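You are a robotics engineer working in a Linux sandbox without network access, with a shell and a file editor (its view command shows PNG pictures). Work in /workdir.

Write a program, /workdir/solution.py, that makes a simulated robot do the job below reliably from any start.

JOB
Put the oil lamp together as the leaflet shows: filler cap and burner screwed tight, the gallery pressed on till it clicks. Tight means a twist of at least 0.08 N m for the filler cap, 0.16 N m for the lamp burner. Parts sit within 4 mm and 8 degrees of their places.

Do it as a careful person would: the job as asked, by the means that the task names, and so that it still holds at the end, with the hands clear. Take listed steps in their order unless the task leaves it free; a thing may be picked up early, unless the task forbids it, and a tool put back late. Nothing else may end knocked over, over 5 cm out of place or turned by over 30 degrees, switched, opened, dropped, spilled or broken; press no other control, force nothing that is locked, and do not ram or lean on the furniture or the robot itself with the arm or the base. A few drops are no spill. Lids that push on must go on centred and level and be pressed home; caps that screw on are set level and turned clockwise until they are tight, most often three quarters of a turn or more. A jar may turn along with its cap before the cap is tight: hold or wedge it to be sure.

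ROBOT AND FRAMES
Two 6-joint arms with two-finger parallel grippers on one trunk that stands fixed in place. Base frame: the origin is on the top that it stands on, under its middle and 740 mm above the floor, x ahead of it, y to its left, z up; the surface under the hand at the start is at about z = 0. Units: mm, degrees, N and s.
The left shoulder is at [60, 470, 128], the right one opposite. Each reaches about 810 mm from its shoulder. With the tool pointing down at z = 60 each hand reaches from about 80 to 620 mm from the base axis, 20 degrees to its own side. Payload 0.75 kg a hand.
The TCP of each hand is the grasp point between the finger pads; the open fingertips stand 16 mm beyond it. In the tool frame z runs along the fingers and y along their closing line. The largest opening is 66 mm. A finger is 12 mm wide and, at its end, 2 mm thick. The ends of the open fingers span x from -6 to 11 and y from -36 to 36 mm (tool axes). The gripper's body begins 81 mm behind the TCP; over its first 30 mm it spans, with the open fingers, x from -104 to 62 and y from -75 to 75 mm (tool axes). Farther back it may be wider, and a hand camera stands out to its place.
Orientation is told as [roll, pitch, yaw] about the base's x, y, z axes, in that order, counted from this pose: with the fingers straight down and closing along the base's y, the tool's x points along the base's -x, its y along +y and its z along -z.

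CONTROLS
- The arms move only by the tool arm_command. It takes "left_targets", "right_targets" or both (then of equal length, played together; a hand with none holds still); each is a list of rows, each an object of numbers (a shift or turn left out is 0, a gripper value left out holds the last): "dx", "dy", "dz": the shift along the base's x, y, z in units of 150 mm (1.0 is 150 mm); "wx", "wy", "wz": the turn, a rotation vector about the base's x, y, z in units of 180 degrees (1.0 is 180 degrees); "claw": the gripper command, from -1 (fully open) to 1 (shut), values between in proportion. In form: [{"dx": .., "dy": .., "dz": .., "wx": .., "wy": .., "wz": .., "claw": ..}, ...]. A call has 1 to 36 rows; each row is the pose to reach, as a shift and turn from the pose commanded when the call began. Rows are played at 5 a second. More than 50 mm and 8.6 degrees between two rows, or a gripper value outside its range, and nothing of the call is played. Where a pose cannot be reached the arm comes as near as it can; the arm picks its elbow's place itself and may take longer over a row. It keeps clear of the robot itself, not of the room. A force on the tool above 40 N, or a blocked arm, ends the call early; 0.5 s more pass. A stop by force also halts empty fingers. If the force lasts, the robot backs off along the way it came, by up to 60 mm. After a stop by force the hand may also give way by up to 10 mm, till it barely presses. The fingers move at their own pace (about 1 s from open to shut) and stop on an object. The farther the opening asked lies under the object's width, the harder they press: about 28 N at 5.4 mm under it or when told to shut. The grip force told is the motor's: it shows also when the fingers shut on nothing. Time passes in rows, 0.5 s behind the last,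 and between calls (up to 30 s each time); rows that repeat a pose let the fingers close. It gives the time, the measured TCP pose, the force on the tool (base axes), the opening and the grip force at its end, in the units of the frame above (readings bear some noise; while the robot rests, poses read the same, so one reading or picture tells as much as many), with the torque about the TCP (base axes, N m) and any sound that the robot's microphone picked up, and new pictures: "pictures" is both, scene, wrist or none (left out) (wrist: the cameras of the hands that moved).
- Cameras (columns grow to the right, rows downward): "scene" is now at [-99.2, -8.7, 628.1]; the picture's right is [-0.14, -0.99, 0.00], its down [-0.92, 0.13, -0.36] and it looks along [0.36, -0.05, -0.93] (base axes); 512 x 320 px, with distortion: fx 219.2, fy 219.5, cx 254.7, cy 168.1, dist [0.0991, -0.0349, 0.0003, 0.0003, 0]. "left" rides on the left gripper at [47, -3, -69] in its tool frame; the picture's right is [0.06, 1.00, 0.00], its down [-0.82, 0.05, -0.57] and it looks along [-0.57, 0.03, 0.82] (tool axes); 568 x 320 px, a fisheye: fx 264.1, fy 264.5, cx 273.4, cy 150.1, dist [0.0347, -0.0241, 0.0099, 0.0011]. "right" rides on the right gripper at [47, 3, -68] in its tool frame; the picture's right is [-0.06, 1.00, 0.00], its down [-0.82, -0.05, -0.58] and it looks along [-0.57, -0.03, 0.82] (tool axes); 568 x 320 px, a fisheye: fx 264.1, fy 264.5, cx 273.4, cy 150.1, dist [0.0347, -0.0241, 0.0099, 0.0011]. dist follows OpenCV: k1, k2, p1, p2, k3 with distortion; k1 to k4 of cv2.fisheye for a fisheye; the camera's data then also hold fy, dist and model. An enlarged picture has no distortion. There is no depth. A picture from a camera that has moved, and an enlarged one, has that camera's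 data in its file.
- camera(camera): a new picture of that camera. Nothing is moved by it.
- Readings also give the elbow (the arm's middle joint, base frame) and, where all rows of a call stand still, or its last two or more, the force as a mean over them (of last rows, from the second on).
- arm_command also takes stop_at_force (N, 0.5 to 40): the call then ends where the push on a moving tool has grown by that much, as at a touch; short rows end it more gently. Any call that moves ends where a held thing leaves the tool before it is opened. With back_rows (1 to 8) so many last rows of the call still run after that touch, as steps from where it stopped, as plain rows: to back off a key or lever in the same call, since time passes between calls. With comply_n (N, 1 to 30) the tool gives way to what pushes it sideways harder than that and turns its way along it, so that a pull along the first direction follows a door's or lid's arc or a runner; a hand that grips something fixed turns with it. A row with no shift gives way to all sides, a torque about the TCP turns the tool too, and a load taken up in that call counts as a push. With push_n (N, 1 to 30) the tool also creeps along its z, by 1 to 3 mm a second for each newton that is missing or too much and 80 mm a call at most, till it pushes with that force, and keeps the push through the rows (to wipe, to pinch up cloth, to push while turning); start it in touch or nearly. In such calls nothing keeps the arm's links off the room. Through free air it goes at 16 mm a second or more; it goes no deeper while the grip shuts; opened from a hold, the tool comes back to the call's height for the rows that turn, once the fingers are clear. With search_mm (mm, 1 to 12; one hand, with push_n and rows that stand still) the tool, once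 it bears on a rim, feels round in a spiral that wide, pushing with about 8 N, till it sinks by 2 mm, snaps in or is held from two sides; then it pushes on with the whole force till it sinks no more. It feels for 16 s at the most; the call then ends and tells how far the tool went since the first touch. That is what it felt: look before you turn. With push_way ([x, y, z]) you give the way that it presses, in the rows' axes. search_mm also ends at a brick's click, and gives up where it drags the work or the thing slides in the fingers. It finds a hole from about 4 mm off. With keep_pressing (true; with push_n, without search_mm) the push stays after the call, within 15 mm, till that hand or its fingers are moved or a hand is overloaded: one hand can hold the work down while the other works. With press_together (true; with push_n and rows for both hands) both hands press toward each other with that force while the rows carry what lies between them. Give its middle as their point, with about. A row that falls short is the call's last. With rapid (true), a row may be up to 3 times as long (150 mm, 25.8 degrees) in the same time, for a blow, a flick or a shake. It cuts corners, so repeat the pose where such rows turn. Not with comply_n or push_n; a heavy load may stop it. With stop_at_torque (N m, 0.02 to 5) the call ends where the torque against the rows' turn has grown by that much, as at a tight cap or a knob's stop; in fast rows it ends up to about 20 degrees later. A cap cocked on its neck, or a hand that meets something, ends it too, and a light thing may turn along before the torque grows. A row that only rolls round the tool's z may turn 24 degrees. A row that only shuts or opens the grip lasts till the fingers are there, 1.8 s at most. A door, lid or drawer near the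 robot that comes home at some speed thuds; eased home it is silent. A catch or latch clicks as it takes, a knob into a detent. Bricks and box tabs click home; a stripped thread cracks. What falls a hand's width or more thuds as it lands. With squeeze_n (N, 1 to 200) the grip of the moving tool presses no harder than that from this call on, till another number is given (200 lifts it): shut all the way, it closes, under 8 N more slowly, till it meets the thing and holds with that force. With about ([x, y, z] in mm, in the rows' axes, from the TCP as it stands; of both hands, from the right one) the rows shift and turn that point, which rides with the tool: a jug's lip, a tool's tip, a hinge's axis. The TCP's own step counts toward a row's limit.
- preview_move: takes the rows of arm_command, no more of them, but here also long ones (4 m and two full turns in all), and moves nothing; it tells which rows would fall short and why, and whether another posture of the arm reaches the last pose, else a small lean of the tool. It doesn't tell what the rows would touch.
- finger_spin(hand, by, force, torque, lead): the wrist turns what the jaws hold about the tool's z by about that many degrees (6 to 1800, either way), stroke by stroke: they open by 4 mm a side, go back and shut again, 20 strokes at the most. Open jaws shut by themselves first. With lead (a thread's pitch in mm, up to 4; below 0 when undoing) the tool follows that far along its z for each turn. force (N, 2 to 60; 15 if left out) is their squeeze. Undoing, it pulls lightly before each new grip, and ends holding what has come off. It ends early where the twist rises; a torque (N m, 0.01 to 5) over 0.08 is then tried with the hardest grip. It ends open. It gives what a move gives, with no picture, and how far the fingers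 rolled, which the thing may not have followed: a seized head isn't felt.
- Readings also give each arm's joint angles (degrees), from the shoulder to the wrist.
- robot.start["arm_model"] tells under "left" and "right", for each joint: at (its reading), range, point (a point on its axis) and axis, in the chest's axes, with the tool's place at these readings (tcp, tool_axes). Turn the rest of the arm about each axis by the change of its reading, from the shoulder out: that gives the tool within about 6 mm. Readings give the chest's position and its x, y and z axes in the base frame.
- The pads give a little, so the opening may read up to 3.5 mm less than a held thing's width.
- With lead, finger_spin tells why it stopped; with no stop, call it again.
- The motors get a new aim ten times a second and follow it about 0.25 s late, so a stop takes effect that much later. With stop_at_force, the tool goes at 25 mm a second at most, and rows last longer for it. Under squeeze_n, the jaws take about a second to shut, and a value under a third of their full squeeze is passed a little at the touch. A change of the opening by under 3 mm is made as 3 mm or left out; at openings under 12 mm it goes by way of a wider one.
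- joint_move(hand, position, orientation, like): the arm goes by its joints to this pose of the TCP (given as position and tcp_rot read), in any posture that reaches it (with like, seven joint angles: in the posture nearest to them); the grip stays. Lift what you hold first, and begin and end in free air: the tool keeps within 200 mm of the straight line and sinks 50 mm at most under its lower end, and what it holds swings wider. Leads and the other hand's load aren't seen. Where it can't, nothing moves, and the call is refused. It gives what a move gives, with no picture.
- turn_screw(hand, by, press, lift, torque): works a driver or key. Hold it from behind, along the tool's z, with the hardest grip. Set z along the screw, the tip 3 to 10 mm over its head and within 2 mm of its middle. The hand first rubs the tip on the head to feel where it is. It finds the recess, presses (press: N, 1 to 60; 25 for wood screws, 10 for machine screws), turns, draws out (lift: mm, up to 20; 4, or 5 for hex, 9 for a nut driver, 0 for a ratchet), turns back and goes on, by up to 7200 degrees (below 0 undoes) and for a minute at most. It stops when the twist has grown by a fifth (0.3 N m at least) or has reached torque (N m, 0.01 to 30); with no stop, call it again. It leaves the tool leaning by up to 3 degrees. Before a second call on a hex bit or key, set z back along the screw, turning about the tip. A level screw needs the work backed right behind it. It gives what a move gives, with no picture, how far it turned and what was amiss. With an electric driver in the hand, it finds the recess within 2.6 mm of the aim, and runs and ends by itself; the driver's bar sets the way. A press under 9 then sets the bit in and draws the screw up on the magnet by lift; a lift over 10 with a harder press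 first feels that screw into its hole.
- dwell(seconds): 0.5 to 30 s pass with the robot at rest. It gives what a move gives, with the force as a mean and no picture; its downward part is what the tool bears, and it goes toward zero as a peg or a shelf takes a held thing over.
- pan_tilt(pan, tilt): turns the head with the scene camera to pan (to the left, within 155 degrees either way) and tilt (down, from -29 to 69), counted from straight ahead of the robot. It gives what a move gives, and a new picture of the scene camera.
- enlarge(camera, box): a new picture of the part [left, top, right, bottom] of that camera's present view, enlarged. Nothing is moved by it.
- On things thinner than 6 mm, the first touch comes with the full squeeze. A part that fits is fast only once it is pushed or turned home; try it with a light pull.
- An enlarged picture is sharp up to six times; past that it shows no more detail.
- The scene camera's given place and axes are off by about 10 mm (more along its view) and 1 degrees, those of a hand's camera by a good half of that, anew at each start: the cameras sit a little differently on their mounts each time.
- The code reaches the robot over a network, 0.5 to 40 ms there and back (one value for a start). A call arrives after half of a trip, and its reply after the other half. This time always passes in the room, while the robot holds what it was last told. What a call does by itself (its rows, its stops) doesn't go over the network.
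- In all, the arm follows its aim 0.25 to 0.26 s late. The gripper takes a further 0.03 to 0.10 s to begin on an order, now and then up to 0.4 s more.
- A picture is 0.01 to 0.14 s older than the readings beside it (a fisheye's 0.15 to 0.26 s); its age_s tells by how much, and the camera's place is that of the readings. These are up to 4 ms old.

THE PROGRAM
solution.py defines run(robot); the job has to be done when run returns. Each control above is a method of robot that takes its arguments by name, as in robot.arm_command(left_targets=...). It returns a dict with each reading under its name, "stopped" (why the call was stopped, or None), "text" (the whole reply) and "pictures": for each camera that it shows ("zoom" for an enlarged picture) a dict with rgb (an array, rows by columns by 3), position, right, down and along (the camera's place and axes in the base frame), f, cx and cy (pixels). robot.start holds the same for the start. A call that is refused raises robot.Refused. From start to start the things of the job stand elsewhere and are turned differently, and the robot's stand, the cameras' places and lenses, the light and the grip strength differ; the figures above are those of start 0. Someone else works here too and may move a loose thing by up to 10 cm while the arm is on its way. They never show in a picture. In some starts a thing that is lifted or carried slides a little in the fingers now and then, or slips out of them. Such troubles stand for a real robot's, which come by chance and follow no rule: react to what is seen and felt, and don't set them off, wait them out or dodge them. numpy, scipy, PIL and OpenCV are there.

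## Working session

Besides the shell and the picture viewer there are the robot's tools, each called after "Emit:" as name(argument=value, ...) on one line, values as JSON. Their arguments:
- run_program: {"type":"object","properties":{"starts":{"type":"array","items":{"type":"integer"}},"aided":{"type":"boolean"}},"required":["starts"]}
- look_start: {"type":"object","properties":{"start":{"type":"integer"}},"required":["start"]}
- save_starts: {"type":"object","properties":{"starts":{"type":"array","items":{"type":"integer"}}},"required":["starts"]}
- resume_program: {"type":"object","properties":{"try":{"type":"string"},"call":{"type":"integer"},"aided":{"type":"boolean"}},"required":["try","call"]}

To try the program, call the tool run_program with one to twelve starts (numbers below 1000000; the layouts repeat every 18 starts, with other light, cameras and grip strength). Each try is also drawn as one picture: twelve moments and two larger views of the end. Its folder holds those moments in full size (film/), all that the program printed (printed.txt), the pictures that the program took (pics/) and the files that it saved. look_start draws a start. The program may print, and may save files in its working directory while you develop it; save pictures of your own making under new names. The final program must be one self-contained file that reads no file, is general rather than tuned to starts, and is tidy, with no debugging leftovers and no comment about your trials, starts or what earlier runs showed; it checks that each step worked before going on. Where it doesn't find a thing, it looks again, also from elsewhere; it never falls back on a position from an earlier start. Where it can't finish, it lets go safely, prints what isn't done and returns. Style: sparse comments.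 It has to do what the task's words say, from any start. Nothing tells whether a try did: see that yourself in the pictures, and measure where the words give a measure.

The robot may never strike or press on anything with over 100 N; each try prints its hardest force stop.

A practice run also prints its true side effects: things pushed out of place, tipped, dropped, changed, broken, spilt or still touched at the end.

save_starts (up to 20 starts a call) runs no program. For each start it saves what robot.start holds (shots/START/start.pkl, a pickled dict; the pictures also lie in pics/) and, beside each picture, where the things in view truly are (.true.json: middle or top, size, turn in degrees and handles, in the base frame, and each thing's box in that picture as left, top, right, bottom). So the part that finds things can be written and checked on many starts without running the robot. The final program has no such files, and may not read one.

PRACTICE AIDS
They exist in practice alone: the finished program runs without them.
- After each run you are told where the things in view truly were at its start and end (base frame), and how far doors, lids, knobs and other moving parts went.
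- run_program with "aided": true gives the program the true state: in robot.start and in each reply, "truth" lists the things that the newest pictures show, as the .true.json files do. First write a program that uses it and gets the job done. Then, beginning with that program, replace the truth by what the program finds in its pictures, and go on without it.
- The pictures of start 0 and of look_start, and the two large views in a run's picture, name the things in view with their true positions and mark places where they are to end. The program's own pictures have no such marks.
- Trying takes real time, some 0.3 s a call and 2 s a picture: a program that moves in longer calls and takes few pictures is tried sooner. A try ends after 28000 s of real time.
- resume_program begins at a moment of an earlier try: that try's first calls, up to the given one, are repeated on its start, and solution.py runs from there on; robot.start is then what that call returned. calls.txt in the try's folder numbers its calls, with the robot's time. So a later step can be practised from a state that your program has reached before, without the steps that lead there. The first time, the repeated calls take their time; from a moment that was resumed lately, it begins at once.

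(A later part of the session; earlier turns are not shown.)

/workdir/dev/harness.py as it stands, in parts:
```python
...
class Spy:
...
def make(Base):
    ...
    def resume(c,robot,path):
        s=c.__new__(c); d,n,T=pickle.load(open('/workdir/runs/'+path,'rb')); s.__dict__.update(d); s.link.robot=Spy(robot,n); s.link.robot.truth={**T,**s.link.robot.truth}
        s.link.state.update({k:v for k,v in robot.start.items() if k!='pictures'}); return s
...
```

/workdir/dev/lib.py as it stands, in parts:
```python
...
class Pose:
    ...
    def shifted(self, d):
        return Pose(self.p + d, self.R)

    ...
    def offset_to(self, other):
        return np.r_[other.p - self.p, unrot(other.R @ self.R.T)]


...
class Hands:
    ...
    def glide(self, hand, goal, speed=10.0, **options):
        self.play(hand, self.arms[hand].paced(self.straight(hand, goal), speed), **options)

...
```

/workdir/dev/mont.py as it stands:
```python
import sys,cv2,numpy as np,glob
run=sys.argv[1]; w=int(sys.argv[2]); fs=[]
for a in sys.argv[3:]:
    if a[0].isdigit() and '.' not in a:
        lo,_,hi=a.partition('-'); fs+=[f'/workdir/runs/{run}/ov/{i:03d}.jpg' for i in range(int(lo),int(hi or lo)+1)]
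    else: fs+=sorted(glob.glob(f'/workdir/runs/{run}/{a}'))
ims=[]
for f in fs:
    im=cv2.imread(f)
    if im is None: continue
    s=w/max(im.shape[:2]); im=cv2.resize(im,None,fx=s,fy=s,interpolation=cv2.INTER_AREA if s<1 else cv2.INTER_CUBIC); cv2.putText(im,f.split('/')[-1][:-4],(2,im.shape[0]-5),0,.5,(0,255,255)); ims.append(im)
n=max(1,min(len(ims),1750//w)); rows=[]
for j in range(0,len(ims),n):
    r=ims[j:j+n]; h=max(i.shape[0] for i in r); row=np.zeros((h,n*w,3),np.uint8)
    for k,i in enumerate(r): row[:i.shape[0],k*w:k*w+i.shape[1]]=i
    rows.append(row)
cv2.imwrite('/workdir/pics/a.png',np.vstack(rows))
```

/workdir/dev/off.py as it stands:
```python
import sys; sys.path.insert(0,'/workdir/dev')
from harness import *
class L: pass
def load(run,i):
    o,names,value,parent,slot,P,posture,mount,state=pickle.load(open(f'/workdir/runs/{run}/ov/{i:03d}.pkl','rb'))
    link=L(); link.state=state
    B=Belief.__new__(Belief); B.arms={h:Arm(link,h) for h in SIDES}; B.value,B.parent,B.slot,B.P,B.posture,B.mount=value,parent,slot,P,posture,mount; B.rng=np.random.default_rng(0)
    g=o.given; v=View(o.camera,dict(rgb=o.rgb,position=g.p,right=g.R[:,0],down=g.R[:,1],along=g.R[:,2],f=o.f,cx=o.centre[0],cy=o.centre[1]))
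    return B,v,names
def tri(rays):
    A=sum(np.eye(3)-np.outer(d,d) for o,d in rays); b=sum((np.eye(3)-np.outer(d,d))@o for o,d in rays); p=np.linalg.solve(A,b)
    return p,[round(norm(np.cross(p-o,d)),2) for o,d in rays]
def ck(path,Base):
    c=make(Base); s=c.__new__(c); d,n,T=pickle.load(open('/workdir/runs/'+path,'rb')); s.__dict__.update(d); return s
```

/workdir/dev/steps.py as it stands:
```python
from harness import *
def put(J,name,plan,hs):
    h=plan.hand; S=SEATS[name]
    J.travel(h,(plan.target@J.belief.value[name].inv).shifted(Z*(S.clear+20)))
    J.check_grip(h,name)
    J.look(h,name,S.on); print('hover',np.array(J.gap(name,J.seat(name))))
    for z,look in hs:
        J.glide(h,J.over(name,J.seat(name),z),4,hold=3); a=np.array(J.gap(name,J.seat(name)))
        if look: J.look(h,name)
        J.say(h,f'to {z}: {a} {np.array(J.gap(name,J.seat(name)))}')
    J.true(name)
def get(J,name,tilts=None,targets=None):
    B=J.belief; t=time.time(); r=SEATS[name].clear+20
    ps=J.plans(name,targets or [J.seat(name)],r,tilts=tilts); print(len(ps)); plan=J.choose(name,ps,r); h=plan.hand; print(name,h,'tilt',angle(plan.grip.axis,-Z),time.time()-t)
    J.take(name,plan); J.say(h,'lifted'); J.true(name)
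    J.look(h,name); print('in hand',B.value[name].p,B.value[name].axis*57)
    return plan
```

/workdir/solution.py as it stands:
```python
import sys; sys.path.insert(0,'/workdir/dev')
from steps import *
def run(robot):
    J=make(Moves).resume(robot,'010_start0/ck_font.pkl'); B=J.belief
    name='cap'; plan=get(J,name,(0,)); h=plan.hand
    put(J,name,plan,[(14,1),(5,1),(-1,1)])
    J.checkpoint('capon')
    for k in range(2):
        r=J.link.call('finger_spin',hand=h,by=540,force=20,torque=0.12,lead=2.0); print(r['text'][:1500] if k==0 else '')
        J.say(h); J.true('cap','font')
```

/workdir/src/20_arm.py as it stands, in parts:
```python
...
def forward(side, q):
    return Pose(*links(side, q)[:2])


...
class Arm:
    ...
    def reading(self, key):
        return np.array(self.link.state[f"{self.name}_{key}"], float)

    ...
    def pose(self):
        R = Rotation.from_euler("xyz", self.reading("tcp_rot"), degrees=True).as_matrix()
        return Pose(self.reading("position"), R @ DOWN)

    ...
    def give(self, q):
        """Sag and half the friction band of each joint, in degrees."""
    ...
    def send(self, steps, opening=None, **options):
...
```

Emit:
resume_program(try="010_start0", call=52, aided=true)

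```text
start 0: the program ran to its end; ended at 187 s after 24 calls; force stops 0; side effects: lamp filler is still touched; picture: runs/011_start0/film.png
truly, at the start (base frame, mm): iron lamp stand middle [244.0, -6.0, 13.0], turned -98.0 degrees; brass lamp font middle [114.0, 200.0, 30.0], turned -25.0 degrees; shade ring middle [308.0, 244.0, 6.0], turned -100.0 degrees; round wick middle [99.0, -141.0, 13.0], turned -26.0 degrees; flame spreader middle [379.0, -199.0, 16.0], turned 174.0 degrees; glass chimney middle [92.0, -231.0, 75.0], turned -21.0 degrees; green lamp shade middle [352.0, -330.0, 44.0], turned 121.0 degrees; filler cap middle [367.0, -88.0, 8.0], turned 21.0 degrees; lamp burner middle [235.0, -176.0, 14.0], turned 160.0 degrees; chimney gallery middle [212.0, -393.0, 14.0], turned -97.0 degrees; drilled block middle [383.0, 80.0, 10.0], turned -90.0 degrees; oil lamp leaflet middle [554.0, 183.0, 133.0], turned -94.0 degrees
truly, at the end (base frame, mm): iron lamp stand middle [244.0, -6.0, 13.0], turned -98.0 degrees; brass lamp font middle [245.0, -6.0, 40.0], turned 0.0 degrees; shade ring middle [308.0, 244.0, 6.0], turned -100.0 degrees; round wick middle [99.0, -141.0, 13.0], turned -26.0 degrees; flame spreader middle [379.0, -199.0, 16.0], turned 174.0 degrees; glass chimney middle [92.0, -231.0, 75.0], turned -21.0 degrees; green lamp shade middle [325.0, -389.0, 44.0], turned 121.0 degrees; filler cap middle [295.0, -6.0, 65.0], turned 112.0 degrees; lamp burner middle [235.0, -176.0, 14.0], turned 160.0 degrees; chimney gallery middle [212.0, -393.0, 14.0], turned -97.0 degrees; drilled block middle [383.0, 80.0, 10.0], turned -90.0 degrees; oil lamp leaflet middle [554.0, 183.0, 133.0], turned -94.0 degrees
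96
cap right tilt 0.0 0.05366826057434082
[61] lifted [367.7 -89.6  46.3] tilt 0.2 F [ 0.3 -0.7 -4.4] T [0.13, -0.1, 0.03] o 23.7 28.2
   truth cap [366.0, -88.0, 38.0] yaw 21.0 tilt 0 [31.0, 46.0] est [366.8 -89.4  37.9] tilt 0.3
in hand [-2.6  0.1 16.2] [  1.8   0.1 -57. ]
hover [ 0.7 38.2  0.3]
[67] to 14: [ 1.2 14.   0.2] [ 1.2 14.1  0.3] [295.5  -5.1  83.8] tilt 2.1 F [-1.1 -1.3  2.1] T [-0.15, 0.12, 0.03] o 23.7 27.9
[69] to 5: [1.7 5.5 0.5] [1.9 5.4 0.6] [296.9  -5.9  75.1] tilt 2.0 F [ 3.6  5.4 11.7] T [-0.14, 0.05, 0.05] o 23.7 28.1
[71] to -1: [1.8 5.3 0.8] [1.7 5.2 0.8] [296.6  -6.   74.8] tilt 2.6 F [ 3.9  7.5 14.6] T [-0.16, 0.1, 0.02] o 23.7 28.4
   truth cap [296.0, -6.0, 67.0] yaw 36.0 tilt 8 [58.0, 77.0] est [294.6  -6.2  66. ] tilt 0.8
CHECKPOINT capon call 72 time 121.7
   >> 73 finger_spin fingers rolled: 273.0 | strokes: 5 | stopped: the arm has no room for the strokes
time: 160.5
left_position: [210.8, 458.2, 269.1]
left_tcp_rot: [-0.7, -0.8, -3.1]
left_wrist_force: [0.7, 0.0, -0.7]
left_torque: [-0.02, 0.0, -0.04]
left_opening: 65.7
left_finger_force: 0.1
left_joint angles: [3.6, -39.2, 0.0, 115.6, 0.7, 102.8, 0.6]
left_elbow: [-82.9, 479.0, 397.9]
right_position: [299.2, -13.7, 71.0]
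right_tcp_rot: [-0.3, -3.1, -110.4]
right_wrist_force: [-2.8, -1.9, 0.8]
right_torque: [0.16, -0.07, 0.05]
right_opening: 24.0
right_finger_force: 17.8
right_joint angles: [62.4, 38.0, 0.0, 63.0, -0.1, 82.1, 172.7]
right_elbow: [167.0, -265.1, 328.0]
chest position: [0.1, 0.0, 128.2]
chest axes: [[1.0, 0.0, 0.0], [0.0, 1.0, 0.0], [0.0, 0.0, 1.0]]
head pan, tilt: [-0.1, 62.0]
fingers rolled: 273.0
strokes: 5
stopped: the arm has no room for the strokes
[73]  [293.5  -6.2  69.8] tilt 1.3 F [-2.8 -1.9  0.8] T [0.16, -0.07, 0.05] o 24.0 17.8
   truth cap [295.0, -5.0, 65.0] yaw 114.0 tilt 0 [57.0, 72.0] est [293.   -8.7  61.1] tilt 2.9
   truth font [245.0, -6.0, 40.0] yaw 1.0 tilt 0 [10.0, 70.0] est [243.   -6.8  40.3] tilt 0.1
   >> 75 finger_spin fingers rolled: 3.0 | strokes: 3 | stopped: the arm has no room for the strokes

[75]  [293.3  -7.6  68.8] tilt 0.7 F [1.  6.6 1.2] T [-0.22, -0.09, 0.03] o 24.0 17.9
   truth cap [295.0, -6.0, 65.0] yaw 112.0 tilt 0 [57.0, 72.0] est [292.5 -10.   60.1] tilt 2.6
   truth font [245.0, -6.0, 40.0] yaw 0.0 tilt 0 [10.0, 70.0] est [243.   -6.8  40.3] tilt 0.1
```

```bash
cd /workdir && ls runs/011_start0/ov | grep jpg | tr '\n' ' '; cat runs/011_start0/calls.log | cut -c1-220; python3 dev/mont.py 011_start0 430 'ov/*.jpg' 
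```

```text
023.jpg 024.jpg 025.jpg 026.jpg 027.jpg 028.jpg 029.jpg 53 arm_command {'left_targets': 18} 94.4 [291.5, 378.4, 233.0] [-0.1, -1.4, -50.4] F [6.5, -2.6, 2.9] T [-0.12, -0.24, 0.0] o 65.7 0.1 []
54 arm_command {'left_targets': 7} 96.3 [214.0, 457.5, 269.3] [-0.7, -0.9, -3.4] F [6.3, -2.3, 4.0] T [-0.05, -0.22, -0.04] o 65.7 0.1 []
55 arm_command {'right_targets': 26} 102.1 [371.4, -93.5, 73.3] [2.0, -2.1, 162.1] F [-5.7, -5.7, -0.8] T [-0.06, -0.03, 0.01] o 66.0 0.1 []
56 enlarge {'camera': 'right'} 
   ov23 right f1204 cap96
57 arm_command {'right_targets': 9} 104.7 [372.6, -93.6, 41.8] [1.8, -1.8, 161.7] F [1.4, 1.2, 2.9] T [-0.12, 0.14, 0.0] o 41.1 0.0 []
58 enlarge {'camera': 'right'} 
   ov24 right f992 cap96
59 arm_command {'right_targets': 9} 107.2 [371.5, -94.9, 19.0] [1.6, -1.7, 162.0] F [1.5, 2.3, 3.6] T [-0.1, 0.21, 0.02] o 41.1 0.1 []
60 arm_command {'right_targets': 2, 'squeeze_n': 200} 108.6 [372.2, -95.7, 17.8] [1.8, -1.4, 162.0] F [-0.6, -3.0, 4.2] T [0.08, -0.03, 0.01] o 23.7 28.3 []
61 arm_command {'right_targets': 9} 110.9 [371.3, -95.8, 48.1] [2.0, -1.7, 162.0] F [0.3, -0.7, -4.4] T [0.13, -0.1, 0.03] o 23.7 28.2 []
62 camera {'camera': 'scene'} 
63 enlarge {'camera': 'right'} 
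   ov25 right f1093 cap97
64 arm_command {'right_targets': 10} 113.8 [300.2, -14.1, 109.2] [1.6, 0.1, 177.7] F [-5.5, -11.4, -2.9] T [0.17, -0.03, -0.02] o 23.7 27.7 []
65 enlarge {'camera': 'right'} 
   ov26 right f611 sta91 fon75 cap98
66 arm_command {'right_targets': 12} 117.0 [301.6, -12.9, 85.0] [2.1, 0.1, 177.7] F [-1.1, -1.3, 2.1] T [-0.15, 0.12, 0.03] o 23.7 27.9 []
67 enlarge {'camera': 'right'} 
   ov27 right f1106 fon84 cap96
68 arm_command {'right_targets': 8} 119.4 [302.7, -13.6, 76.3] [1.5, 0.0, 177.7] F [3.6, 5.4, 11.7] T [-0.14, 0.05, 0.05] o 23.7 28.1 []
69 enlarge {'camera': 'right'} 
   ov28 right f1106 sta99 fon80 cap43
70 arm_command {'right_targets': 7} 121.7 [302.5, -13.8, 76.2] [1.6, 0.6, 177.7] F [3.9, 7.5, 14.6] T [-0.16, 0.1, 0.02] o 23.7 28.4 []
71 enlarge {'camera': 'right'} 
   ov29 right f1106 sta96 fon77 cap39
72 camera {'camera': 'scene'} 
73 finger_spin {'hand': 'right', 'by': 540, 'force': 20, 'torque': 0.12, 'lead': 2.0} 160.5 [299.2, -13.7, 71.0] [-0.3, -3.1, -110.4] F [-2.8, -1.9, 0.8] T [0.16, -0.07, 0.05] o 24.0 17.8 ['fingers rolled: 273.0', 'strok
74 camera {'camera': 'scene'} 
75 finger_spin {'hand': 'right', 'by': 540, 'force': 20, 'torque': 0.12, 'lead': 2.0} 187.3 [298.9, -15.1, 70.1] [-1.0, -3.0, -113.4] F [1.0, 6.6, 1.2] T [-0.22, -0.09, 0.03] o 24.0 17.9 ['fingers rolled: 3.0', 'strokes:
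76 camera {'camera': 'scene'} 
```

View /workdir/pics/a.png

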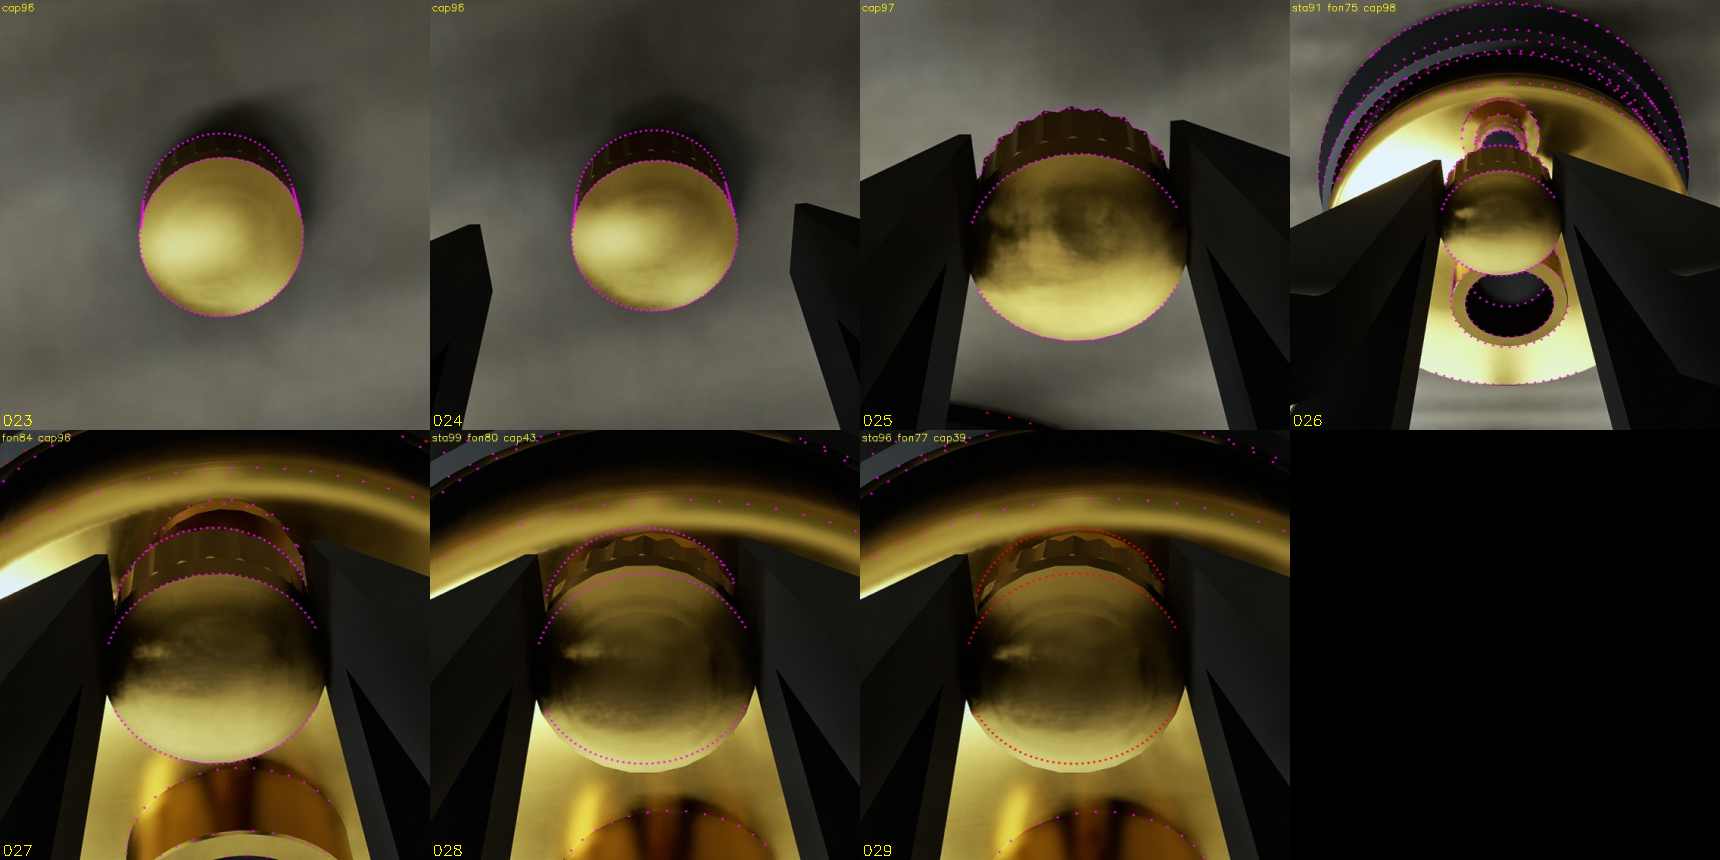

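```bash
cd /workdir/dev && cat > an11.py <<'E'
from off import *
import glob
np.set_printoptions(precision=2,suppress=True,linewidth=200,sign=' ')
for run in sys.argv[1:]:
    f=open(f'/workdir/runs/{run}/moves.pkl','rb')
    while 1:
        try: name,b,l,path,q,l2,load=pickle.load(f)
        except EOFError: break
        if len(path)<=13 and np.abs(path[-1]-b).max()<12: print(name[0],'move',path[-1]-b,'lead',l,'err',q-path[-1])
        else: print(name[0],'LONG',np.sign(path[-1]-path[-3]).astype(int),'err',q-path[-1])
E
python3 an11.py 010_start0 011_start0; cat ../runs/004_start0/solution.py | head -50
```

```text
l LONG [-1 -1  1 -1  1 -1] err [ 0.55  0.37  0.58 -0.08 -0.63  0.63]
r LONG [-1 -1  1 -1  1 -1] err [ 0.71  0.29 -0.01 -0.19 -0.07  0.67]
l LONG [ 1  1 -1  1 -1 -1] err [ 0.09  0.05 -0.44  0.32  0.22  0.09]
l LONG [-1 -1  1  1  1 -1] err [-0.44  0.37 -0.01 -0.24 -0.15 -0.58]
l LONG [ 0  1 -1  0  1  0] err [ 0.24 -0.39  0.38 -0.32 -0.09  0.13]
l LONG [ 1 -1  1 -1 -1  1] err [ 0.11  0.04  0.27 -0.21 -0.42  0.01]
l LONG [-1 -1  1  1 -1  1] err [-0.17  0.21 -0.31  0.5   0.38 -0.05]
l LONG [-1 -1 -1 -1  1 -1] err [-0.71  0.05  0.11  0.37 -0.24 -0.73]
r LONG [ 1  1 -1  1 -1 -1] err [-0.24  0.22 -0.26  0.09 -0.14 -0.28]
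r LONG [ 1 -1  1 -1  1  1] err [-0.22 -0.05 -0.08  0.01  0.24 -0.22]
r LONG [-1  1 -1  1  1  1] err [ 0.21 -0.18  0.16 -0.1  -0.02 -0.07]
r LONG [-1 -1  1  1 -1  1] err [ 0.05  0.47 -0.25 -0.05  0.08  0.35]
r LONG [-1  1 -1  1  1 -1] err [-0.32 -0.12  0.39  0.3  -0.15 -0.55]
r LONG [-1 -1  1 -1  1 -1] err [ 0.15  0.21 -0.25  0.02  0.13  0.16]
l LONG [ 1  1 -1 -1 -1 -1] err [ 0.2   0.28 -0.02 -0.65 -0.47  0.08]
l LONG [ 1  1  1  1 -1 -1] err [ 0.28  0.1   0.13 -0.02 -0.19  0.37]
l move [-0.23  2.33  2.16 -0.   -4.52 -0.18] lead [-0.12  0.67  0.35  0.18 -0.22 -0.17] err [ 0.25 -0.08  0.05 -0.03  0.   -0.04]
l move [-0.   -3.29 -3.18 -0.    6.47  0.  ] lead [-0.12  0.68  0.35  0.18 -0.22 -0.17] err [-0.19  0.17  0.1   0.08  0.22 -0.33]
l LONG [-1  1 -1  1 -1  1] err [ 0.02 -0.13 -0.03  0.14 -0.12  0.24]
l move [-0.01  0.64  1.92 -0.03 -2.2  -0.03] lead [-0.12  1.18  0.35  0.18 -0.22  0.17] err [-0.1  -0.04  0.09  0.1  -0.07  0.03]
l move [ 0.08  0.52  1.33 -0.15 -1.87  0.09] lead [-0.02  1.18  0.35  0.08 -0.22  0.14] err [-0.08  0.04 -0.03 -0.16 -0.03 -0.08]
l move [ 0.08  0.62  1.44  0.16 -2.04  0.02] lead [ 0.12  1.18  0.35 -0.18 -0.22  0.17] err [ 0.1  -0.03 -0.55 -0.16  0.56  0.02]
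l move [-0.07 -2.12 -7.01 -0.02  9.13  0.04] lead [ 0.02  1.18  0.35  0.18 -0.22  0.15] err [ 0.06 -0.08 -0.12  0.06  0.24  0.02]
l LONG [-1 -1  1 -1  1  1] err [ 0.39  0.52 -0.37 -0.38  0.19 -0.12]
r LONG [ 1  1 -1  1  1 -1] err [-0.07  0.25 -0.58  0.22  0.47 -0.31]
r move [ 0.03  1.72  3.47 -0.17 -5.49  0.26] lead [ 0.12  1.03 -0.35  0.18  0.22 -0.17] err [-0.07  0.21 -0.52  0.    0.31  0.07]
r move [ 0.01  1.42  2.13  0.03 -3.54 -0.13] lead [ 0.12  1.03  0.35 -0.18 -0.22  0.17] err [ 0.   -0.14  0.28 -0.03 -0.37 -0.22]
r move [ 0.   -2.29 -2.1   0.01  4.39 -0.03] lead [ 0.12  1.04  0.35 -0.15 -0.22 -0.17] err [-0.01  0.07 -0.18  0.18  0.41  0.01]
r LONG [ 1  1 -1 -1  1 -1] err [-0.13 -0.22  0.3   0.25 -0.23  0.01]
r move [-0.06  1.17  2.62 -0.07 -3.47  0.07] lead [ 0.12  1.07 -0.35 -0.18  0.22 -0.17] err [ 0.06  0.39 -0.69 -0.15  0.43  0.01]
r move [-0.12  0.05  1.67  0.25 -1.77 -0.1 ] lead [-0.12  1.08  0.35 -0.03 -0.22  0.17] err [-0.16 -0.12  0.13  0.08 -0.46 -0.2 ]
r move [ 0.26  0.51  0.34 -0.26 -0.25  0.32] lead [-0.12  1.08  0.35  0.18 -0.22 -0.17] err [-0.03 -0.7   0.02 -0.32 -0.08  0.03]
import numpy as np, os, sys, json, cv2
def proj(c,P):
    R=np.array([c['right'],c['down'],c['along']]); q=R@(np.array(P)-c['position'])
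    x,y=q[:2]/q[2]; r2=x*x+y*y; k=c['dist']; s=1+k[0]*r2+k[1]*r2*r2
    return c['cx']+c['f']*x*s, c['cy']+c['fy']*y*s
def run(robot):
    s=robot.start
    L=np.array([200,450,300])-s['left_position']; R=np.array([250,-450,300])-s['right_position']
    n=12
    r=robot.arm_command(left_targets=[dict(dx=L[0]*i/n/150,dy=L[1]*i/n/150,dz=L[2]*i/n/150) for i in range(1,n+1)],right_targets=[dict(dx=R[0]*i/n/150,dy=R[1]*i/n/150,dz=R[2]*i/n/150) for i in range(1,n+1)])
    r=robot.pan_tilt(pan=17,tilt=38)
    b=[198,128,330,240]
    z=robot.enlarge(camera='scene',box=b)
    print(z['text'], {k:(v if k!='rgb' else v.shape) for k,v in z['pictures']['zoom'].items()})
    mx=(b[0]+b[2])//2; my=(b[1]+b[3])//2
    for bb in ([b[0],b[1],mx+5,my+5],[mx-5,b[1],b[2],my+5],[b[0],my-15,mx+5,b[3]-10],[mx-5,my-5,b[2],b[3]]):
        robot.enlarge(camera='scene',box=bb)
    r=robot.pan_tilt(pan=0,tilt=60)
    for t in r['truth']:
        cx,cy=proj(r['pictures']['scene'],t['centre']); w=max(t['size'])*0.22+6
        z=robot.enlarge(camera='scene',box=[cx-w,cy-w,cx+w,cy+w])
        print(t['name'],z['pictures']['zoom']['rgb'].shape, z['time'] if 'time' in z else None)
```

```bash
cd /workdir && cat > solution.py <<'E'
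import sys; sys.path.insert(0,'/workdir/dev')
from steps import *
def run(robot):
    np.set_printoptions(precision=2,suppress=True,linewidth=200,sign=' ')
    J=make(Moves).resume(robot,'010_start0/ck_font.pkl'); B=J.belief
    h='left'; a=J.arms[h]; J.glide(h,J.pose(h).shifted(Z*20))
    q0=a.q; cur=[q0+a.give(q0)[0]+a.lead]; base=cur[0]-a.lead; band=a.give(q0)[1]; print('band',band)
    def go(offs):
        P=forward(1,cur[0]); a.send([P.offset_to(forward(1,base+o)) for o in offs]); cur[0]=base+offs[-1]
        return a.q-q0
    log=[]
    u=band/4
    for k in list(range(0,-13,-3))+list(range(-11,13))+list(range(11,-13,-1)):
        log.append(('A',k*u,go([k*u])))
    rng=np.random.default_rng(0)
    for amp,n,rep in((4,10,1),(2.2,8,2),(6,16,1)):
        E=[]
        for i in range(8):
            t=rng.normal(size=6)*.4
            offs=[t+band*amp*(1-j/n*.9)*(-1)**j for j in range(n) for _ in range(rep)]+[t]
            E.append(go(offs)-t)
        print('dither',amp,n,rep,np.mean(E,0),np.std(E,0))
    for back,n in((4,1),(4,4),(7,6)):
        E=[]
        for i in range(8):
            t=rng.normal(size=6)*.2
            offs=[t-band*back]*3+[t-band*back*(1-(j+1)/n) for j in range(n)]+[t]
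            E.append(go(offs)-t)
        print('runup',back,n,np.mean(E,0),np.std(E,0))
    pickle.dump(log,open('log.pkl','wb'))
    for _,c,q in log: print(c[0].round(2),c[1].round(2),q)
E
```

```text
(no output)
```

Emit:
resume_program(try="010_start0", call=52, aided=true)

```text
start 0: the program crashed; ended at 131 s after 55 calls; force stops 0; side effects: none; picture: runs/012_start0/film.png
truly, at the start (base frame, mm): iron lamp stand middle [244.0, -6.0, 13.0], turned -98.0 degrees; brass lamp font middle [114.0, 200.0, 30.0], turned -25.0 degrees; shade ring middle [308.0, 244.0, 6.0], turned -100.0 degrees; round wick middle [99.0, -141.0, 13.0], turned -26.0 degrees; flame spreader middle [379.0, -199.0, 16.0], turned 174.0 degrees; glass chimney middle [92.0, -231.0, 75.0], turned -21.0 degrees; green lamp shade middle [352.0, -330.0, 44.0], turned 121.0 degrees; filler cap middle [367.0, -88.0, 8.0], turned 21.0 degrees; lamp burner middle [235.0, -176.0, 14.0], turned 160.0 degrees; chimney gallery middle [212.0, -393.0, 14.0], turned -97.0 degrees; drilled block middle [383.0, 80.0, 10.0], turned -90.0 degrees; oil lamp leaflet middle [554.0, 183.0, 133.0], turned -94.0 degrees
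truly, at the end (base frame, mm): iron lamp stand middle [244.0, -6.0, 13.0], turned -98.0 degrees; brass lamp font middle [243.0, -7.0, 40.0], turned 0.0 degrees; shade ring middle [308.0, 244.0, 6.0], turned -100.0 degrees; round wick middle [99.0, -141.0, 13.0], turned -26.0 degrees; flame spreader middle [379.0, -199.0, 16.0], turned 174.0 degrees; glass chimney middle [92.0, -231.0, 75.0], turned -21.0 degrees; green lamp shade middle [352.0, -330.0, 44.0], turned 121.0 degrees; filler cap middle [367.0, -88.0, 8.0], turned 21.0 degrees; lamp burner middle [235.0, -176.0, 14.0], turned 160.0 degrees; chimney gallery middle [212.0, -393.0, 14.0], turned -97.0 degrees; drilled block middle [383.0, 80.0, 10.0], turned -90.0 degrees; oil lamp leaflet middle [554.0, 183.0, 133.0], turned -94.0 degrees
band [ 0.12  1.04  0.35  0.18  0.22  0.17]
Traceback (most recent call last):
  File "solution.py", line 21, in run
    E.append(go(offs)-t)
             ~~^^^^^^
  File "solution.py", line 9, in go
    P=forward(1,cur[0]); a.send([P.offset_to(forward(1,base+o)) for o in offs]); cur[0]=base+offs[-1]
                         ~~~~~~^^^^^^^^^^^^^^^^^^^^^^^^^^^^^^^^^^^^^^^^^^^^^^^^
  File "/workdir/dev/lib.py", line 229, in send
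    reply = self.link.call("arm_command", **{f"{self.name}_targets": rows}, **options)
  File "/workdir/dev/lib.py", line 260, in call
    reply = getattr(self.robot, control)(**arguments)
  File "/workdir/dev/harness.py", line 12, in call
    r=getattr(s.r,name)(**k); s.note(r)
Refused: row 1 steps farther than a row can; nothing moved
```

```bash
cd /workdir && python3 - <<'E'
s=open('solution.py').read()
s=s.replace("""    for amp,n,rep in((4,10,1),(2.2,8,2),(6,16,1)):""","""    e=np.array([.12,.15,.2,.3,.3,.3])
    for _,c,q in log: print(c[0].round(2),c[1].round(2),q)
    for amp,n,rep in((3,10,1),(2,8,2),(5,16,1)):""").replace("t+band*amp*(1-j/n*.9)*(-1)**j","t+(band*.6+(e*amp+band*.4)*(1-j/n))*(-1)**j")
s=s.replace("((4,1),(4,4),(7,6))","((3,1),(3,4),(6,6))").replace("offs=[t-band*back]*3+[t-band*back*(1-(j+1)/n) for j in range(n)]+[t]","offs=[t-2*band-e*back]*3+[t-e*back*(1-(j+1)/n) for j in range(n)]+[t]")
s=s.replace("""    pickle.dump(log,open('log.pkl','wb'))
    for _,c,q in log: print(c[0].round(2),c[1].round(2),q)
""","")
open('solution.py','w').write(s)
E
```

```text
(no output)
```

Emit:
resume_program(try="010_start0", call=52, aided=true)

```text
start 0: the program crashed; ended at 131 s after 55 calls; force stops 0; side effects: none; picture: runs/013_start0/film.png
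truly, at the start (base frame, mm): iron lamp stand middle [244.0, -6.0, 13.0], turned -98.0 degrees; brass lamp font middle [114.0, 200.0, 30.0], turned -25.0 degrees; shade ring middle [308.0, 244.0, 6.0], turned -100.0 degrees; round wick middle [99.0, -141.0, 13.0], turned -26.0 degrees; flame spreader middle [379.0, -199.0, 16.0], turned 174.0 degrees; glass chimney middle [92.0, -231.0, 75.0], turned -21.0 degrees; green lamp shade middle [352.0, -330.0, 44.0], turned 121.0 degrees; filler cap middle [367.0, -88.0, 8.0], turned 21.0 degrees; lamp burner middle [235.0, -176.0, 14.0], turned 160.0 degrees; chimney gallery middle [212.0, -393.0, 14.0], turned -97.0 degrees; drilled block middle [383.0, 80.0, 10.0], turned -90.0 degrees; oil lamp leaflet middle [554.0, 183.0, 133.0], turned -94.0 degrees
truly, at the end (base frame, mm): iron lamp stand middle [244.0, -6.0, 13.0], turned -98.0 degrees; brass lamp font middle [243.0, -7.0, 40.0], turned 0.0 degrees; shade ring middle [308.0, 244.0, 6.0], turned -100.0 degrees; round wick middle [99.0, -141.0, 13.0], turned -26.0 degrees; flame spreader middle [379.0, -199.0, 16.0], turned 174.0 degrees; glass chimney middle [92.0, -231.0, 75.0], turned -21.0 degrees; green lamp shade middle [352.0, -330.0, 44.0], turned 121.0 degrees; filler cap middle [367.0, -88.0, 8.0], turned 21.0 degrees; lamp burner middle [235.0, -176.0, 14.0], turned 160.0 degrees; chimney gallery middle [212.0, -393.0, 14.0], turned -97.0 degrees; drilled block middle [383.0, 80.0, 10.0], turned -90.0 degrees; oil lamp leaflet middle [554.0, 183.0, 133.0], turned -94.0 degrees
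18]
0.27 2.34 [ 0.24  0.98  0.91  0.06  0.21  0.2 ]
0.3 2.61 [ 0.26  1.13  0.87  0.12  0.23  0.22]
0.33 2.87 [ 0.33  1.34  1.18  0.14  0.15  0.27]
0.36 3.13 [ 0.32  1.91  1.19  0.45  0.37  0.22]
0.33 2.87 [ 0.34  1.91  1.19  0.41  0.46  0.23]
0.3 2.61 [ 0.33  1.87  1.14  0.41  0.53  0.23]
0.27 2.34 [ 0.32  1.86  0.79  0.44  0.59  0.24]
0.24 2.08 [ 0.33  1.9   0.65  0.13  0.66  0.26]
0.21 1.82 [ 0.35  1.89  0.58  0.11  0.51  0.29]
0.18 1.56 [ 0.35  1.79  0.67  0.06  0.39  0.29]
0.15 1.3 [ 0.31  1.84  0.62  0.1   0.3   0.25]
0.12 1.04 [ 0.31  1.75  0.71  0.09  0.07  0.25]
0.09 0.78 [ 0.22  1.8   0.59  0.09  0.16  0.16]
0.06 0.52 [ 0.2   1.27  0.59 -0.05 -0.25  0.17]
0.03 0.26 [ 0.16  1.24  0.53 -0.   -0.03  0.12]
0.0 0.0 [ 0.19  1.    0.21 -0.12  0.05  0.18]
-0.03 -0.26 [ 0.17  0.71 -0.06 -0.2  -0.19  0.17]
-0.06 -0.52 [ 0.19  0.55  0.07 -0.2  -0.17  0.19]
-0.09 -0.78 [ 0.18  0.05  0.03 -0.37 -0.24  0.18]
-0.12 -1.04 [ 0.15 -0.02  0.09 -0.33 -0.33  0.15]
-0.15 -1.3 [ 0.12 -0.33 -0.15 -0.41 -0.35  0.12]
-0.18 -1.56 [ 0.14 -0.43 -0.18 -0.46 -0.36  0.15]
-0.21 -1.82 [ 0.08 -0.76 -0.2  -0.48 -0.45  0.08]
-0.24 -2.08 [ 0.05 -0.97 -0.54 -0.59 -0.39  0.05]
-0.27 -2.34 [ 0.02 -1.21 -0.39 -0.6  -0.52  0.02]
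-0.3 -2.61 [-0.04 -1.6  -0.53 -0.67 -0.56 -0.05]
-0.33 -2.87 [-0.05 -2.17 -0.48 -0.72 -0.93  0.02]
-0.36 -3.13 [-0.11 -2.17 -1.09 -0.77 -0.46 -0.04]
Traceback (most recent call last):
  File "solution.py", line 23, in run
    E.append(go(offs)-t)
             ~~^^^^^^
  File "solution.py", line 9, in go
    P=forward(1,cur[0]); a.send([P.offset_to(forward(1,base+o)) for o in offs]); cur[0]=base+offs[-1]
                         ~~~~~~^^^^^^^^^^^^^^^^^^^^^^^^^^^^^^^^^^^^^^^^^^^^^^^^
  File "/workdir/dev/lib.py", line 229, in send
    reply = self.link.call("arm_command", **{f"{self.name}_targets": rows}, **options)
  File "/workdir/dev/lib.py", line 260, in call
    reply = getattr(self.robot, control)(**arguments)
  File "/workdir/dev/harness.py", line 12, in call
    r=getattr(s.r,name)(**k); s.note(r)
Refused: row 1 steps farther than a row can; nothing moved
```

```bash
cd /workdir && head -30 runs/013_start0/printed.txt | cut -c1-80; cut -d' ' -f5-30 runs/013_start0/calls.log | head -60
```

```text
band [ 0.12  1.04  0.35  0.18  0.22  0.17]
0.0 0.0 [-0.01  0.05 -0.08 -0.1  -0.23 -0.01]
-0.09 -0.78 [ 0.01 -0.08 -0.01 -0.19 -0.21  0.01]
-0.18 -1.56 [-0.   -0.46 -0.1  -0.36 -0.36  0.  ]
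-0.27 -2.34 [-0.07 -1.08 -0.64 -0.68 -0.22  0.04]
-0.36 -3.13 [-0.19 -1.84 -0.94 -0.7  -0.59 -0.11]
-0.33 -2.87 [-0.2  -1.95 -1.   -0.67 -0.73 -0.12]
-0.3 -2.61 [-0.19 -2.06 -0.74 -0.89 -0.86 -0.12]
-0.27 -2.34 [-0.19 -2.04 -0.8  -0.84 -0.69 -0.12]
-0.24 -2.08 [-0.22 -2.04 -0.75 -0.75 -0.71 -0.15]
-0.21 -1.82 [-0.2  -2.11 -0.65 -0.43 -0.71 -0.12]
-0.18 -1.56 [-0.23 -2.04 -0.55 -0.42 -0.65 -0.14]
-0.15 -1.3 [-0.18 -2.07 -0.37 -0.24 -0.73 -0.09]
-0.12 -1.04 [-0.15 -2.04 -0.34 -0.46 -0.55 -0.06]
-0.09 -0.78 [-0.09 -2.08 -0.15 -0.5  -0.61 -0.  ]
-0.06 -0.52 [-0.06 -1.85 -0.2  -0.44 -0.44  0.04]
-0.03 -0.26 [ 0.01 -1.59 -0.08 -0.19 -0.38  0.01]
0.0 0.0 [-0.02 -1.31 -0.16 -0.13 -0.22 -0.02]
0.03 0.26 [-0.01 -1.14  0.03 -0.16 -0.27 -0.  ]
0.06 0.52 [ 0.03 -0.93  0.16 -0.15 -0.39  0.03]
0.09 0.78 [ 0.06 -0.67  0.21 -0.13 -0.25  0.06]
0.12 1.04 [ 0.06 -0.42  0.49 -0.05 -0.2   0.06]
0.15 1.3 [ 0.1   0.17  0.42 -0.1   0.13  0.1 ]
0.18 1.56 [ 0.13  0.25  0.39 -0.05  0.21  0.13]
0.21 1.82 [ 0.21  0.6   0.57 -0.03  0.12  0.19]
0.24 2.08 [ 0.21  0.83  0.64  0.04  0.18  0.18]
0.27 2.34 [ 0.24  0.98  0.91  0.06  0.21  0.2 ]
0.3 2.61 [ 0.26  1.13  0.87  0.12  0.23  0.22]
0.33 2.87 [ 0.33  1.34  1.18  0.14  0.15  0.27]
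0.36 3.13 [ 0.32  1.91  1.19  0.45  0.37  0.22]
91.9 [236.4, -11.4, 147.2] [2.2, -0.9, 177.1] F [-0.2, 0.6, -5.5] T [-0.24, -0.12, 0.0] o 53.7 0.1 []
92.7 [237.2, -12.3, 147.2] [2.4, -0.7, 177.1] F [5.0, -11.2, 3.2] T [0.21, 0.14, -0.02] o 53.7 0.1 []
93.4 [237.2, -11.9, 148.0] [2.4, -0.6, 177.1] F [-1.4, 3.6, -5.3] T [-0.19, -0.05, 0.05] o 53.7 0.1 []
94.1 [238.1, -12.3, 151.9] [2.9, -0.2, 177.1] F [-0.3, -1.5, -4.7] T [-0.02, 0.04, -0.01] o 53.7 0.1 []
94.8 [240.1, -12.7, 160.3] [3.7, 0.5, 177.2] F [0.4, -1.1, -3.6] T [0.1, 0.08, 0.0] o 53.7 0.0 []
95.6 [241.8, -14.0, 168.9] [5.0, 1.1, 177.2] F [-0.5, -0.2, -5.3] T [-0.22, -0.1, 0.02] o 53.7 0.1 []
96.3 [242.0, -14.6, 170.3] [5.3, 1.2, 177.2] F [5.0, -12.6, 3.2] T [0.23, 0.1, -0.03] o 53.7 0.1 []
97.0 [242.5, -13.9, 169.9] [5.2, 1.4, 177.2] F [0.7, 0.4, -3.5] T [-0.25, -0.05, 0.01] o 53.7 0.0 []
97.8 [242.2, -13.6, 170.0] [5.1, 1.3, 177.2] F [0.2, -1.1, -1.9] T [-0.11, -0.15, 0.01] o 53.7 0.1 []
98.5 [242.1, -13.5, 169.7] [5.1, 1.2, 177.2] F [-0.1, 1.9, -2.2] T [-0.2, -0.09, 0.0] o 53.7 0.0 []
99.2 [240.8, -13.6, 169.8] [5.2, 0.9, 177.2] F [0.3, -1.6, -0.1] T [-0.11, -0.12, -0.03] o 53.7 0.1 []
99.9 [240.8, -13.1, 168.6] [5.0, 0.8, 177.2] F [2.8, -8.0, 3.0] T [0.09, 0.11, -0.02] o 53.7 0.0 []
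100.7 [239.7, -13.1, 167.9] [5.0, 0.6, 177.2] F [0.5, -1.2, 1.6] T [-0.1, -0.1, 0.03] o 53.7 0.2 []
101.4 [239.9, -12.3, 167.4] [4.7, 0.7, 177.2] F [1.2, -4.7, 3.0] T [0.11, 0.1, 0.03] o 53.7 0.1 []
102.1 [239.4, -12.0, 166.7] [4.6, 0.7, 177.2] F [1.2, -2.5, 3.0] T [0.08, -0.04, -0.01] o 53.7 0.1 []
102.8 [238.8, -11.9, 164.9] [4.3, 0.5, 177.2] F [-0.4, 3.3, 1.0] T [-0.2, -0.03, -0.02] o 53.7 0.1 []
103.6 [237.3, -12.0, 161.9] [4.0, 0.1, 177.1] F [-0.8, 3.4, 0.0] T [-0.19, -0.18, 0.03] o 53.7 0.0 []
104.3 [237.3, -11.9, 159.8] [3.7, -0.1, 177.1] F [-0.2, 0.6, 2.5] T [-0.12, -0.04, -0.01] o 53.7 0.0 []
105.0 [237.1, -11.5, 157.3] [3.4, -0.2, 177.1] F [0.8, -1.8, 2.5] T [-0.03, -0.01, -0.02] o 53.7 0.1 []
105.7 [236.8, -11.7, 154.7] [3.2, -0.3, 177.1] F [-0.5, 0.2, 1.7] T [-0.16, -0.05, 0.03] o 53.7 0.1 []
106.5 [236.3, -11.3, 152.1] [2.8, -0.5, 177.1] F [1.5, -2.0, 3.4] T [0.06, 0.03, -0.02] o 53.7 0.1 []
107.3 [235.6, -10.4, 148.4] [2.3, -0.8, 177.1] F [-1.1, 3.0, -0.2] T [-0.21, -0.09, -0.03] o 53.7 0.1 []
108.1 [235.2, -9.8, 143.4] [1.5, -1.1, 177.1] F [-1.7, 7.1, 0.0] T [-0.12, -0.06, 0.02] o 53.7 0.0 []
108.8 [234.7, -9.8, 142.9] [1.4, -1.2, 177.1] F [1.0, -2.4, 4.2] T [0.15, 0.0, -0.05] o 53.7 0.1 []
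109.6 [233.9, -9.8, 138.8] [1.0, -1.4, 177.1] F [-2.4, 6.3, 0.0] T [-0.18, -0.09, 0.01] o 53.7 0.0 []
110.3 [233.5, -9.5, 136.4] [0.7, -1.6, 177.1] F [-0.6, 3.5, 2.1] T [-0.2, -0.03, -0.03] o 53.7 0.0 []
111.0 [232.8, -8.6, 133.7] [0.3, -1.8, 177.1] F [-2.1, 7.0, -0.7] T [-0.22, -0.06, 0.02] o 53.7 0.0 []
111.8 [232.5, -8.8, 132.6] [0.2, -1.9, 177.1] F [0.7, -0.4, 2.6] T [0.17, -0.02, 0.01] o 53.7 0.1 []
112.5 [231.5, -8.2, 129.1] [-0.2, -2.1, 177.1] F [1.9, -2.5, 3.9] T [0.14, 0.06, -0.06] o 53.7 0.0 []
113.2 [230.3, -7.8, 124.1] [-0.8, -2.7, 177.1] F [-3.1, 7.9, 0.2] T [-0.15, -0.07, 0.0] o 53.7 0.0 []
113.9 [230.2, -7.5, 124.1] [-0.9, -2.7, 177.1] F [-1.6, 5.0, -0.8] T [0.12, 0.12, -0.02] o 53.7 0.1 []
114.7 [230.2, -7.4, 124.6] [-0.9, -2.7, 177.1] F [-3.3, 11.1, -3.7] T [-0.24, -0.06, 0.01] o 53.7 0.1 []
115.6 [230.6, -8.5, 126.6] [-0.6, -2.6, 177.1] F [-0.2, 0.0, 0.6] T [0.19, 0.06, -0.01] o 53.7 0.1 []
116.4 [231.7, -8.4, 126.9] [-0.7, -2.3, 177.1] F [-0.1, 1.6, -1.8] T [0.1, 0.04, 0.02] o 53.7 0.0 []
117.1 [231.8, -9.2, 127.3] [-0.5, -2.2, 177.1] F [0.1, -0.8, -1.1] T [0.13, 0.08, 0.02] o 53.7 0.0 []
117.9 [232.0, -9.2, 127.7] [-0.4, -2.1, 177.1] F [-2.1, 5.1, -5.2] T [-0.21, -0.05, 0.05] o 53.7 0.0 []
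118.6 [232.4, -9.6, 127.5] [-0.3, -2.1, 177.1] F [0.2, -3.1, -1.6] T [-0.02, 0.06, -0.01] o 53.7 0.1 []
119.3 [232.6, -10.0, 127.8] [-0.1, -2.0, 177.1] F [3.8, -11.2, -0.4] T [0.29, 0.03, -0.01] o 53.7 0.1 []
120.0 [233.4, -9.9, 128.1] [-0.1, -2.0, 177.1] F [-0.1, 0.4, -4.4] T [-0.09, -0.06, 0.04] o 53.7 0.1 []
120.8 [234.5, -11.0, 132.7] [0.7, -1.5, 177.1] F [4.0, -12.4, 0.9] T [0.16, 0.11, 0.01] o 53.7 0.1 []
121.5 [234.5, -10.4, 133.3] [0.6, -1.6, 177.1] F [-1.4, 1.9, -6.1] T [-0.21, -0.07, 0.0] o 53.7 0.1 []
122.2 [234.9, -11.2, 137.2] [1.0, -1.3, 177.1] F [2.7, -7.3, -0.2] T [0.18, 0.11, 0.03] o 53.7 0.0 []
123.2 [236.0, -12.7, 141.2] [1.7, -0.9, 177.1] F [4.7, -11.9, 1.2] T [0.22, 0.13, 0.04] o 53.7 0.2 []
123.9 [235.6, -12.2, 141.9] [1.7, -0.9, 177.1] F [0.4, -0.9, -5.3] T [-0.24, -0.05, 0.05] o 53.7 0.1 []
124.6 [236.4, -12.2, 146.6] [2.2, -0.5, 177.1] F [2.4, -8.6, 0.2] T [0.16, 0.12, 0.04] o 53.7 0.0 []
125.3 [236.5, -12.2, 146.9] [2.3, -0.5, 177.1] F [0.2, 0.0, -4.5] T [-0.21, -0.03, 0.02] o 53.7 0.1 []
126.0 [237.3, -12.8, 151.0] [2.8, -0.2, 177.1] F [2.3, -7.2, -1.3] T [0.14, 0.12, 0.04] o 53.7 0.0 []
126.8 [237.3, -12.9, 152.0] [2.9, -0.1, 177.1] F [-0.3, -3.0, -3.5] T [-0.22, -0.05, -0.01] o 53.7 0.0 []
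127.5 [238.0, -12.9, 155.1] [3.3, 0.1, 177.1] F [0.9, -3.9, -3.5] T [0.07, 0.09, 0.05] o 53.7 0.0 []
128.2 [238.9, -13.5, 158.8] [3.7, 0.4, 177.1] F [1.7, -6.0, -1.4] T [0.21, 0.13, -0.01] o 53.7 0.0 []
128.9 [239.1, -13.2, 160.2] [3.9, 0.5, 177.1] F [-1.0, 0.2, -5.1] T [-0.26, -0.06, 0.04] o 53.7 0.1 []
129.7 [240.0, -13.3, 164.5] [4.4, 0.8, 177.1] F [-0.1, -3.5, -3.9] T [-0.06, 0.04, 0.0] o 53.7 0.0 []
130.4 [240.5, -13.9, 169.5] [5.2, 1.2, 177.2] F [3.4, -9.8, 0.9] T [0.17, 0.09, 0.01] o 53.7 0.0 []
131.3 [241.3, -14.0, 172.7] [5.3, 1.3, 177.2] F [1.3, -5.5, -1.4] T [0.06, 0.01, 0.02] o 53.7 0.1 []
```

```bash
cd /workdir && cat > solution.py <<'E'
import sys; sys.path.insert(0,'/workdir/dev')
from steps import *
def run(robot):
    np.set_printoptions(precision=2,suppress=True,linewidth=200,sign=' ')
    J=make(Moves).resume(robot,'010_start0/ck_font.pkl'); B=J.belief
    h='left'; a=J.arms[h]; J.glide(h,J.pose(h).shifted(Z*20))
    q0=a.q; cur=[q0+a.give(q0)[0]+a.lead]; base=cur[0]-a.lead; band=a.give(q0)[1]; print('band',band)
    def go(offs):
        P=forward(1,cur[0]); a.send([P.offset_to(forward(1,base+o)) for o in offs]); cur[0]=base+offs[-1]
        return a.q-q0
    def show(t,c,q): print(t,c,q,np.delete(a.reading('joint angles'),2),a.reading('torque'))
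    z=np.zeros(6)
    for i in range(5): show('hold',0,go([z]))
    for j in (4,2):
        u=np.eye(6)[j]
        for k in [0.2,.4,.6,.7,.8,.9,1,1,1,.8,.6,.5,.4,.3,.2,.1,0,0]: show(j,k,go([u*k]))
    rng=np.random.default_rng(0)
    e=np.array([.12,.15,.2,.3,.3,.3])
    for amp,n,rep in((3,10,1),(2,8,2)):
        E=[]
        for i in range(8):
            t=rng.normal(size=6)*.3
            offs=[t]+[t+(band*.6+(e*amp+band*.4)*(1-j/n))*(-1)**j for j in range(n) for _ in range(rep)]+[t]
            E.append(go(offs)-t)
        print('dither',amp,n,rep,np.mean(E,0),np.std(E,0))
    for back,n in((3,1),(3,4),(6,6)):
        E=[]
        for i in range(8):
            t=rng.normal(size=6)*.2
            offs=[t-band]+[t-2*band-e*back]*3+[t-band]+[t-e*back*(1-(j+1)/n) for j in range(n)]+[t]
            E.append(go(offs)-t)
        print('runup',back,n,np.mean(E,0),np.std(E,0))
E
```

```text
(no output)
```

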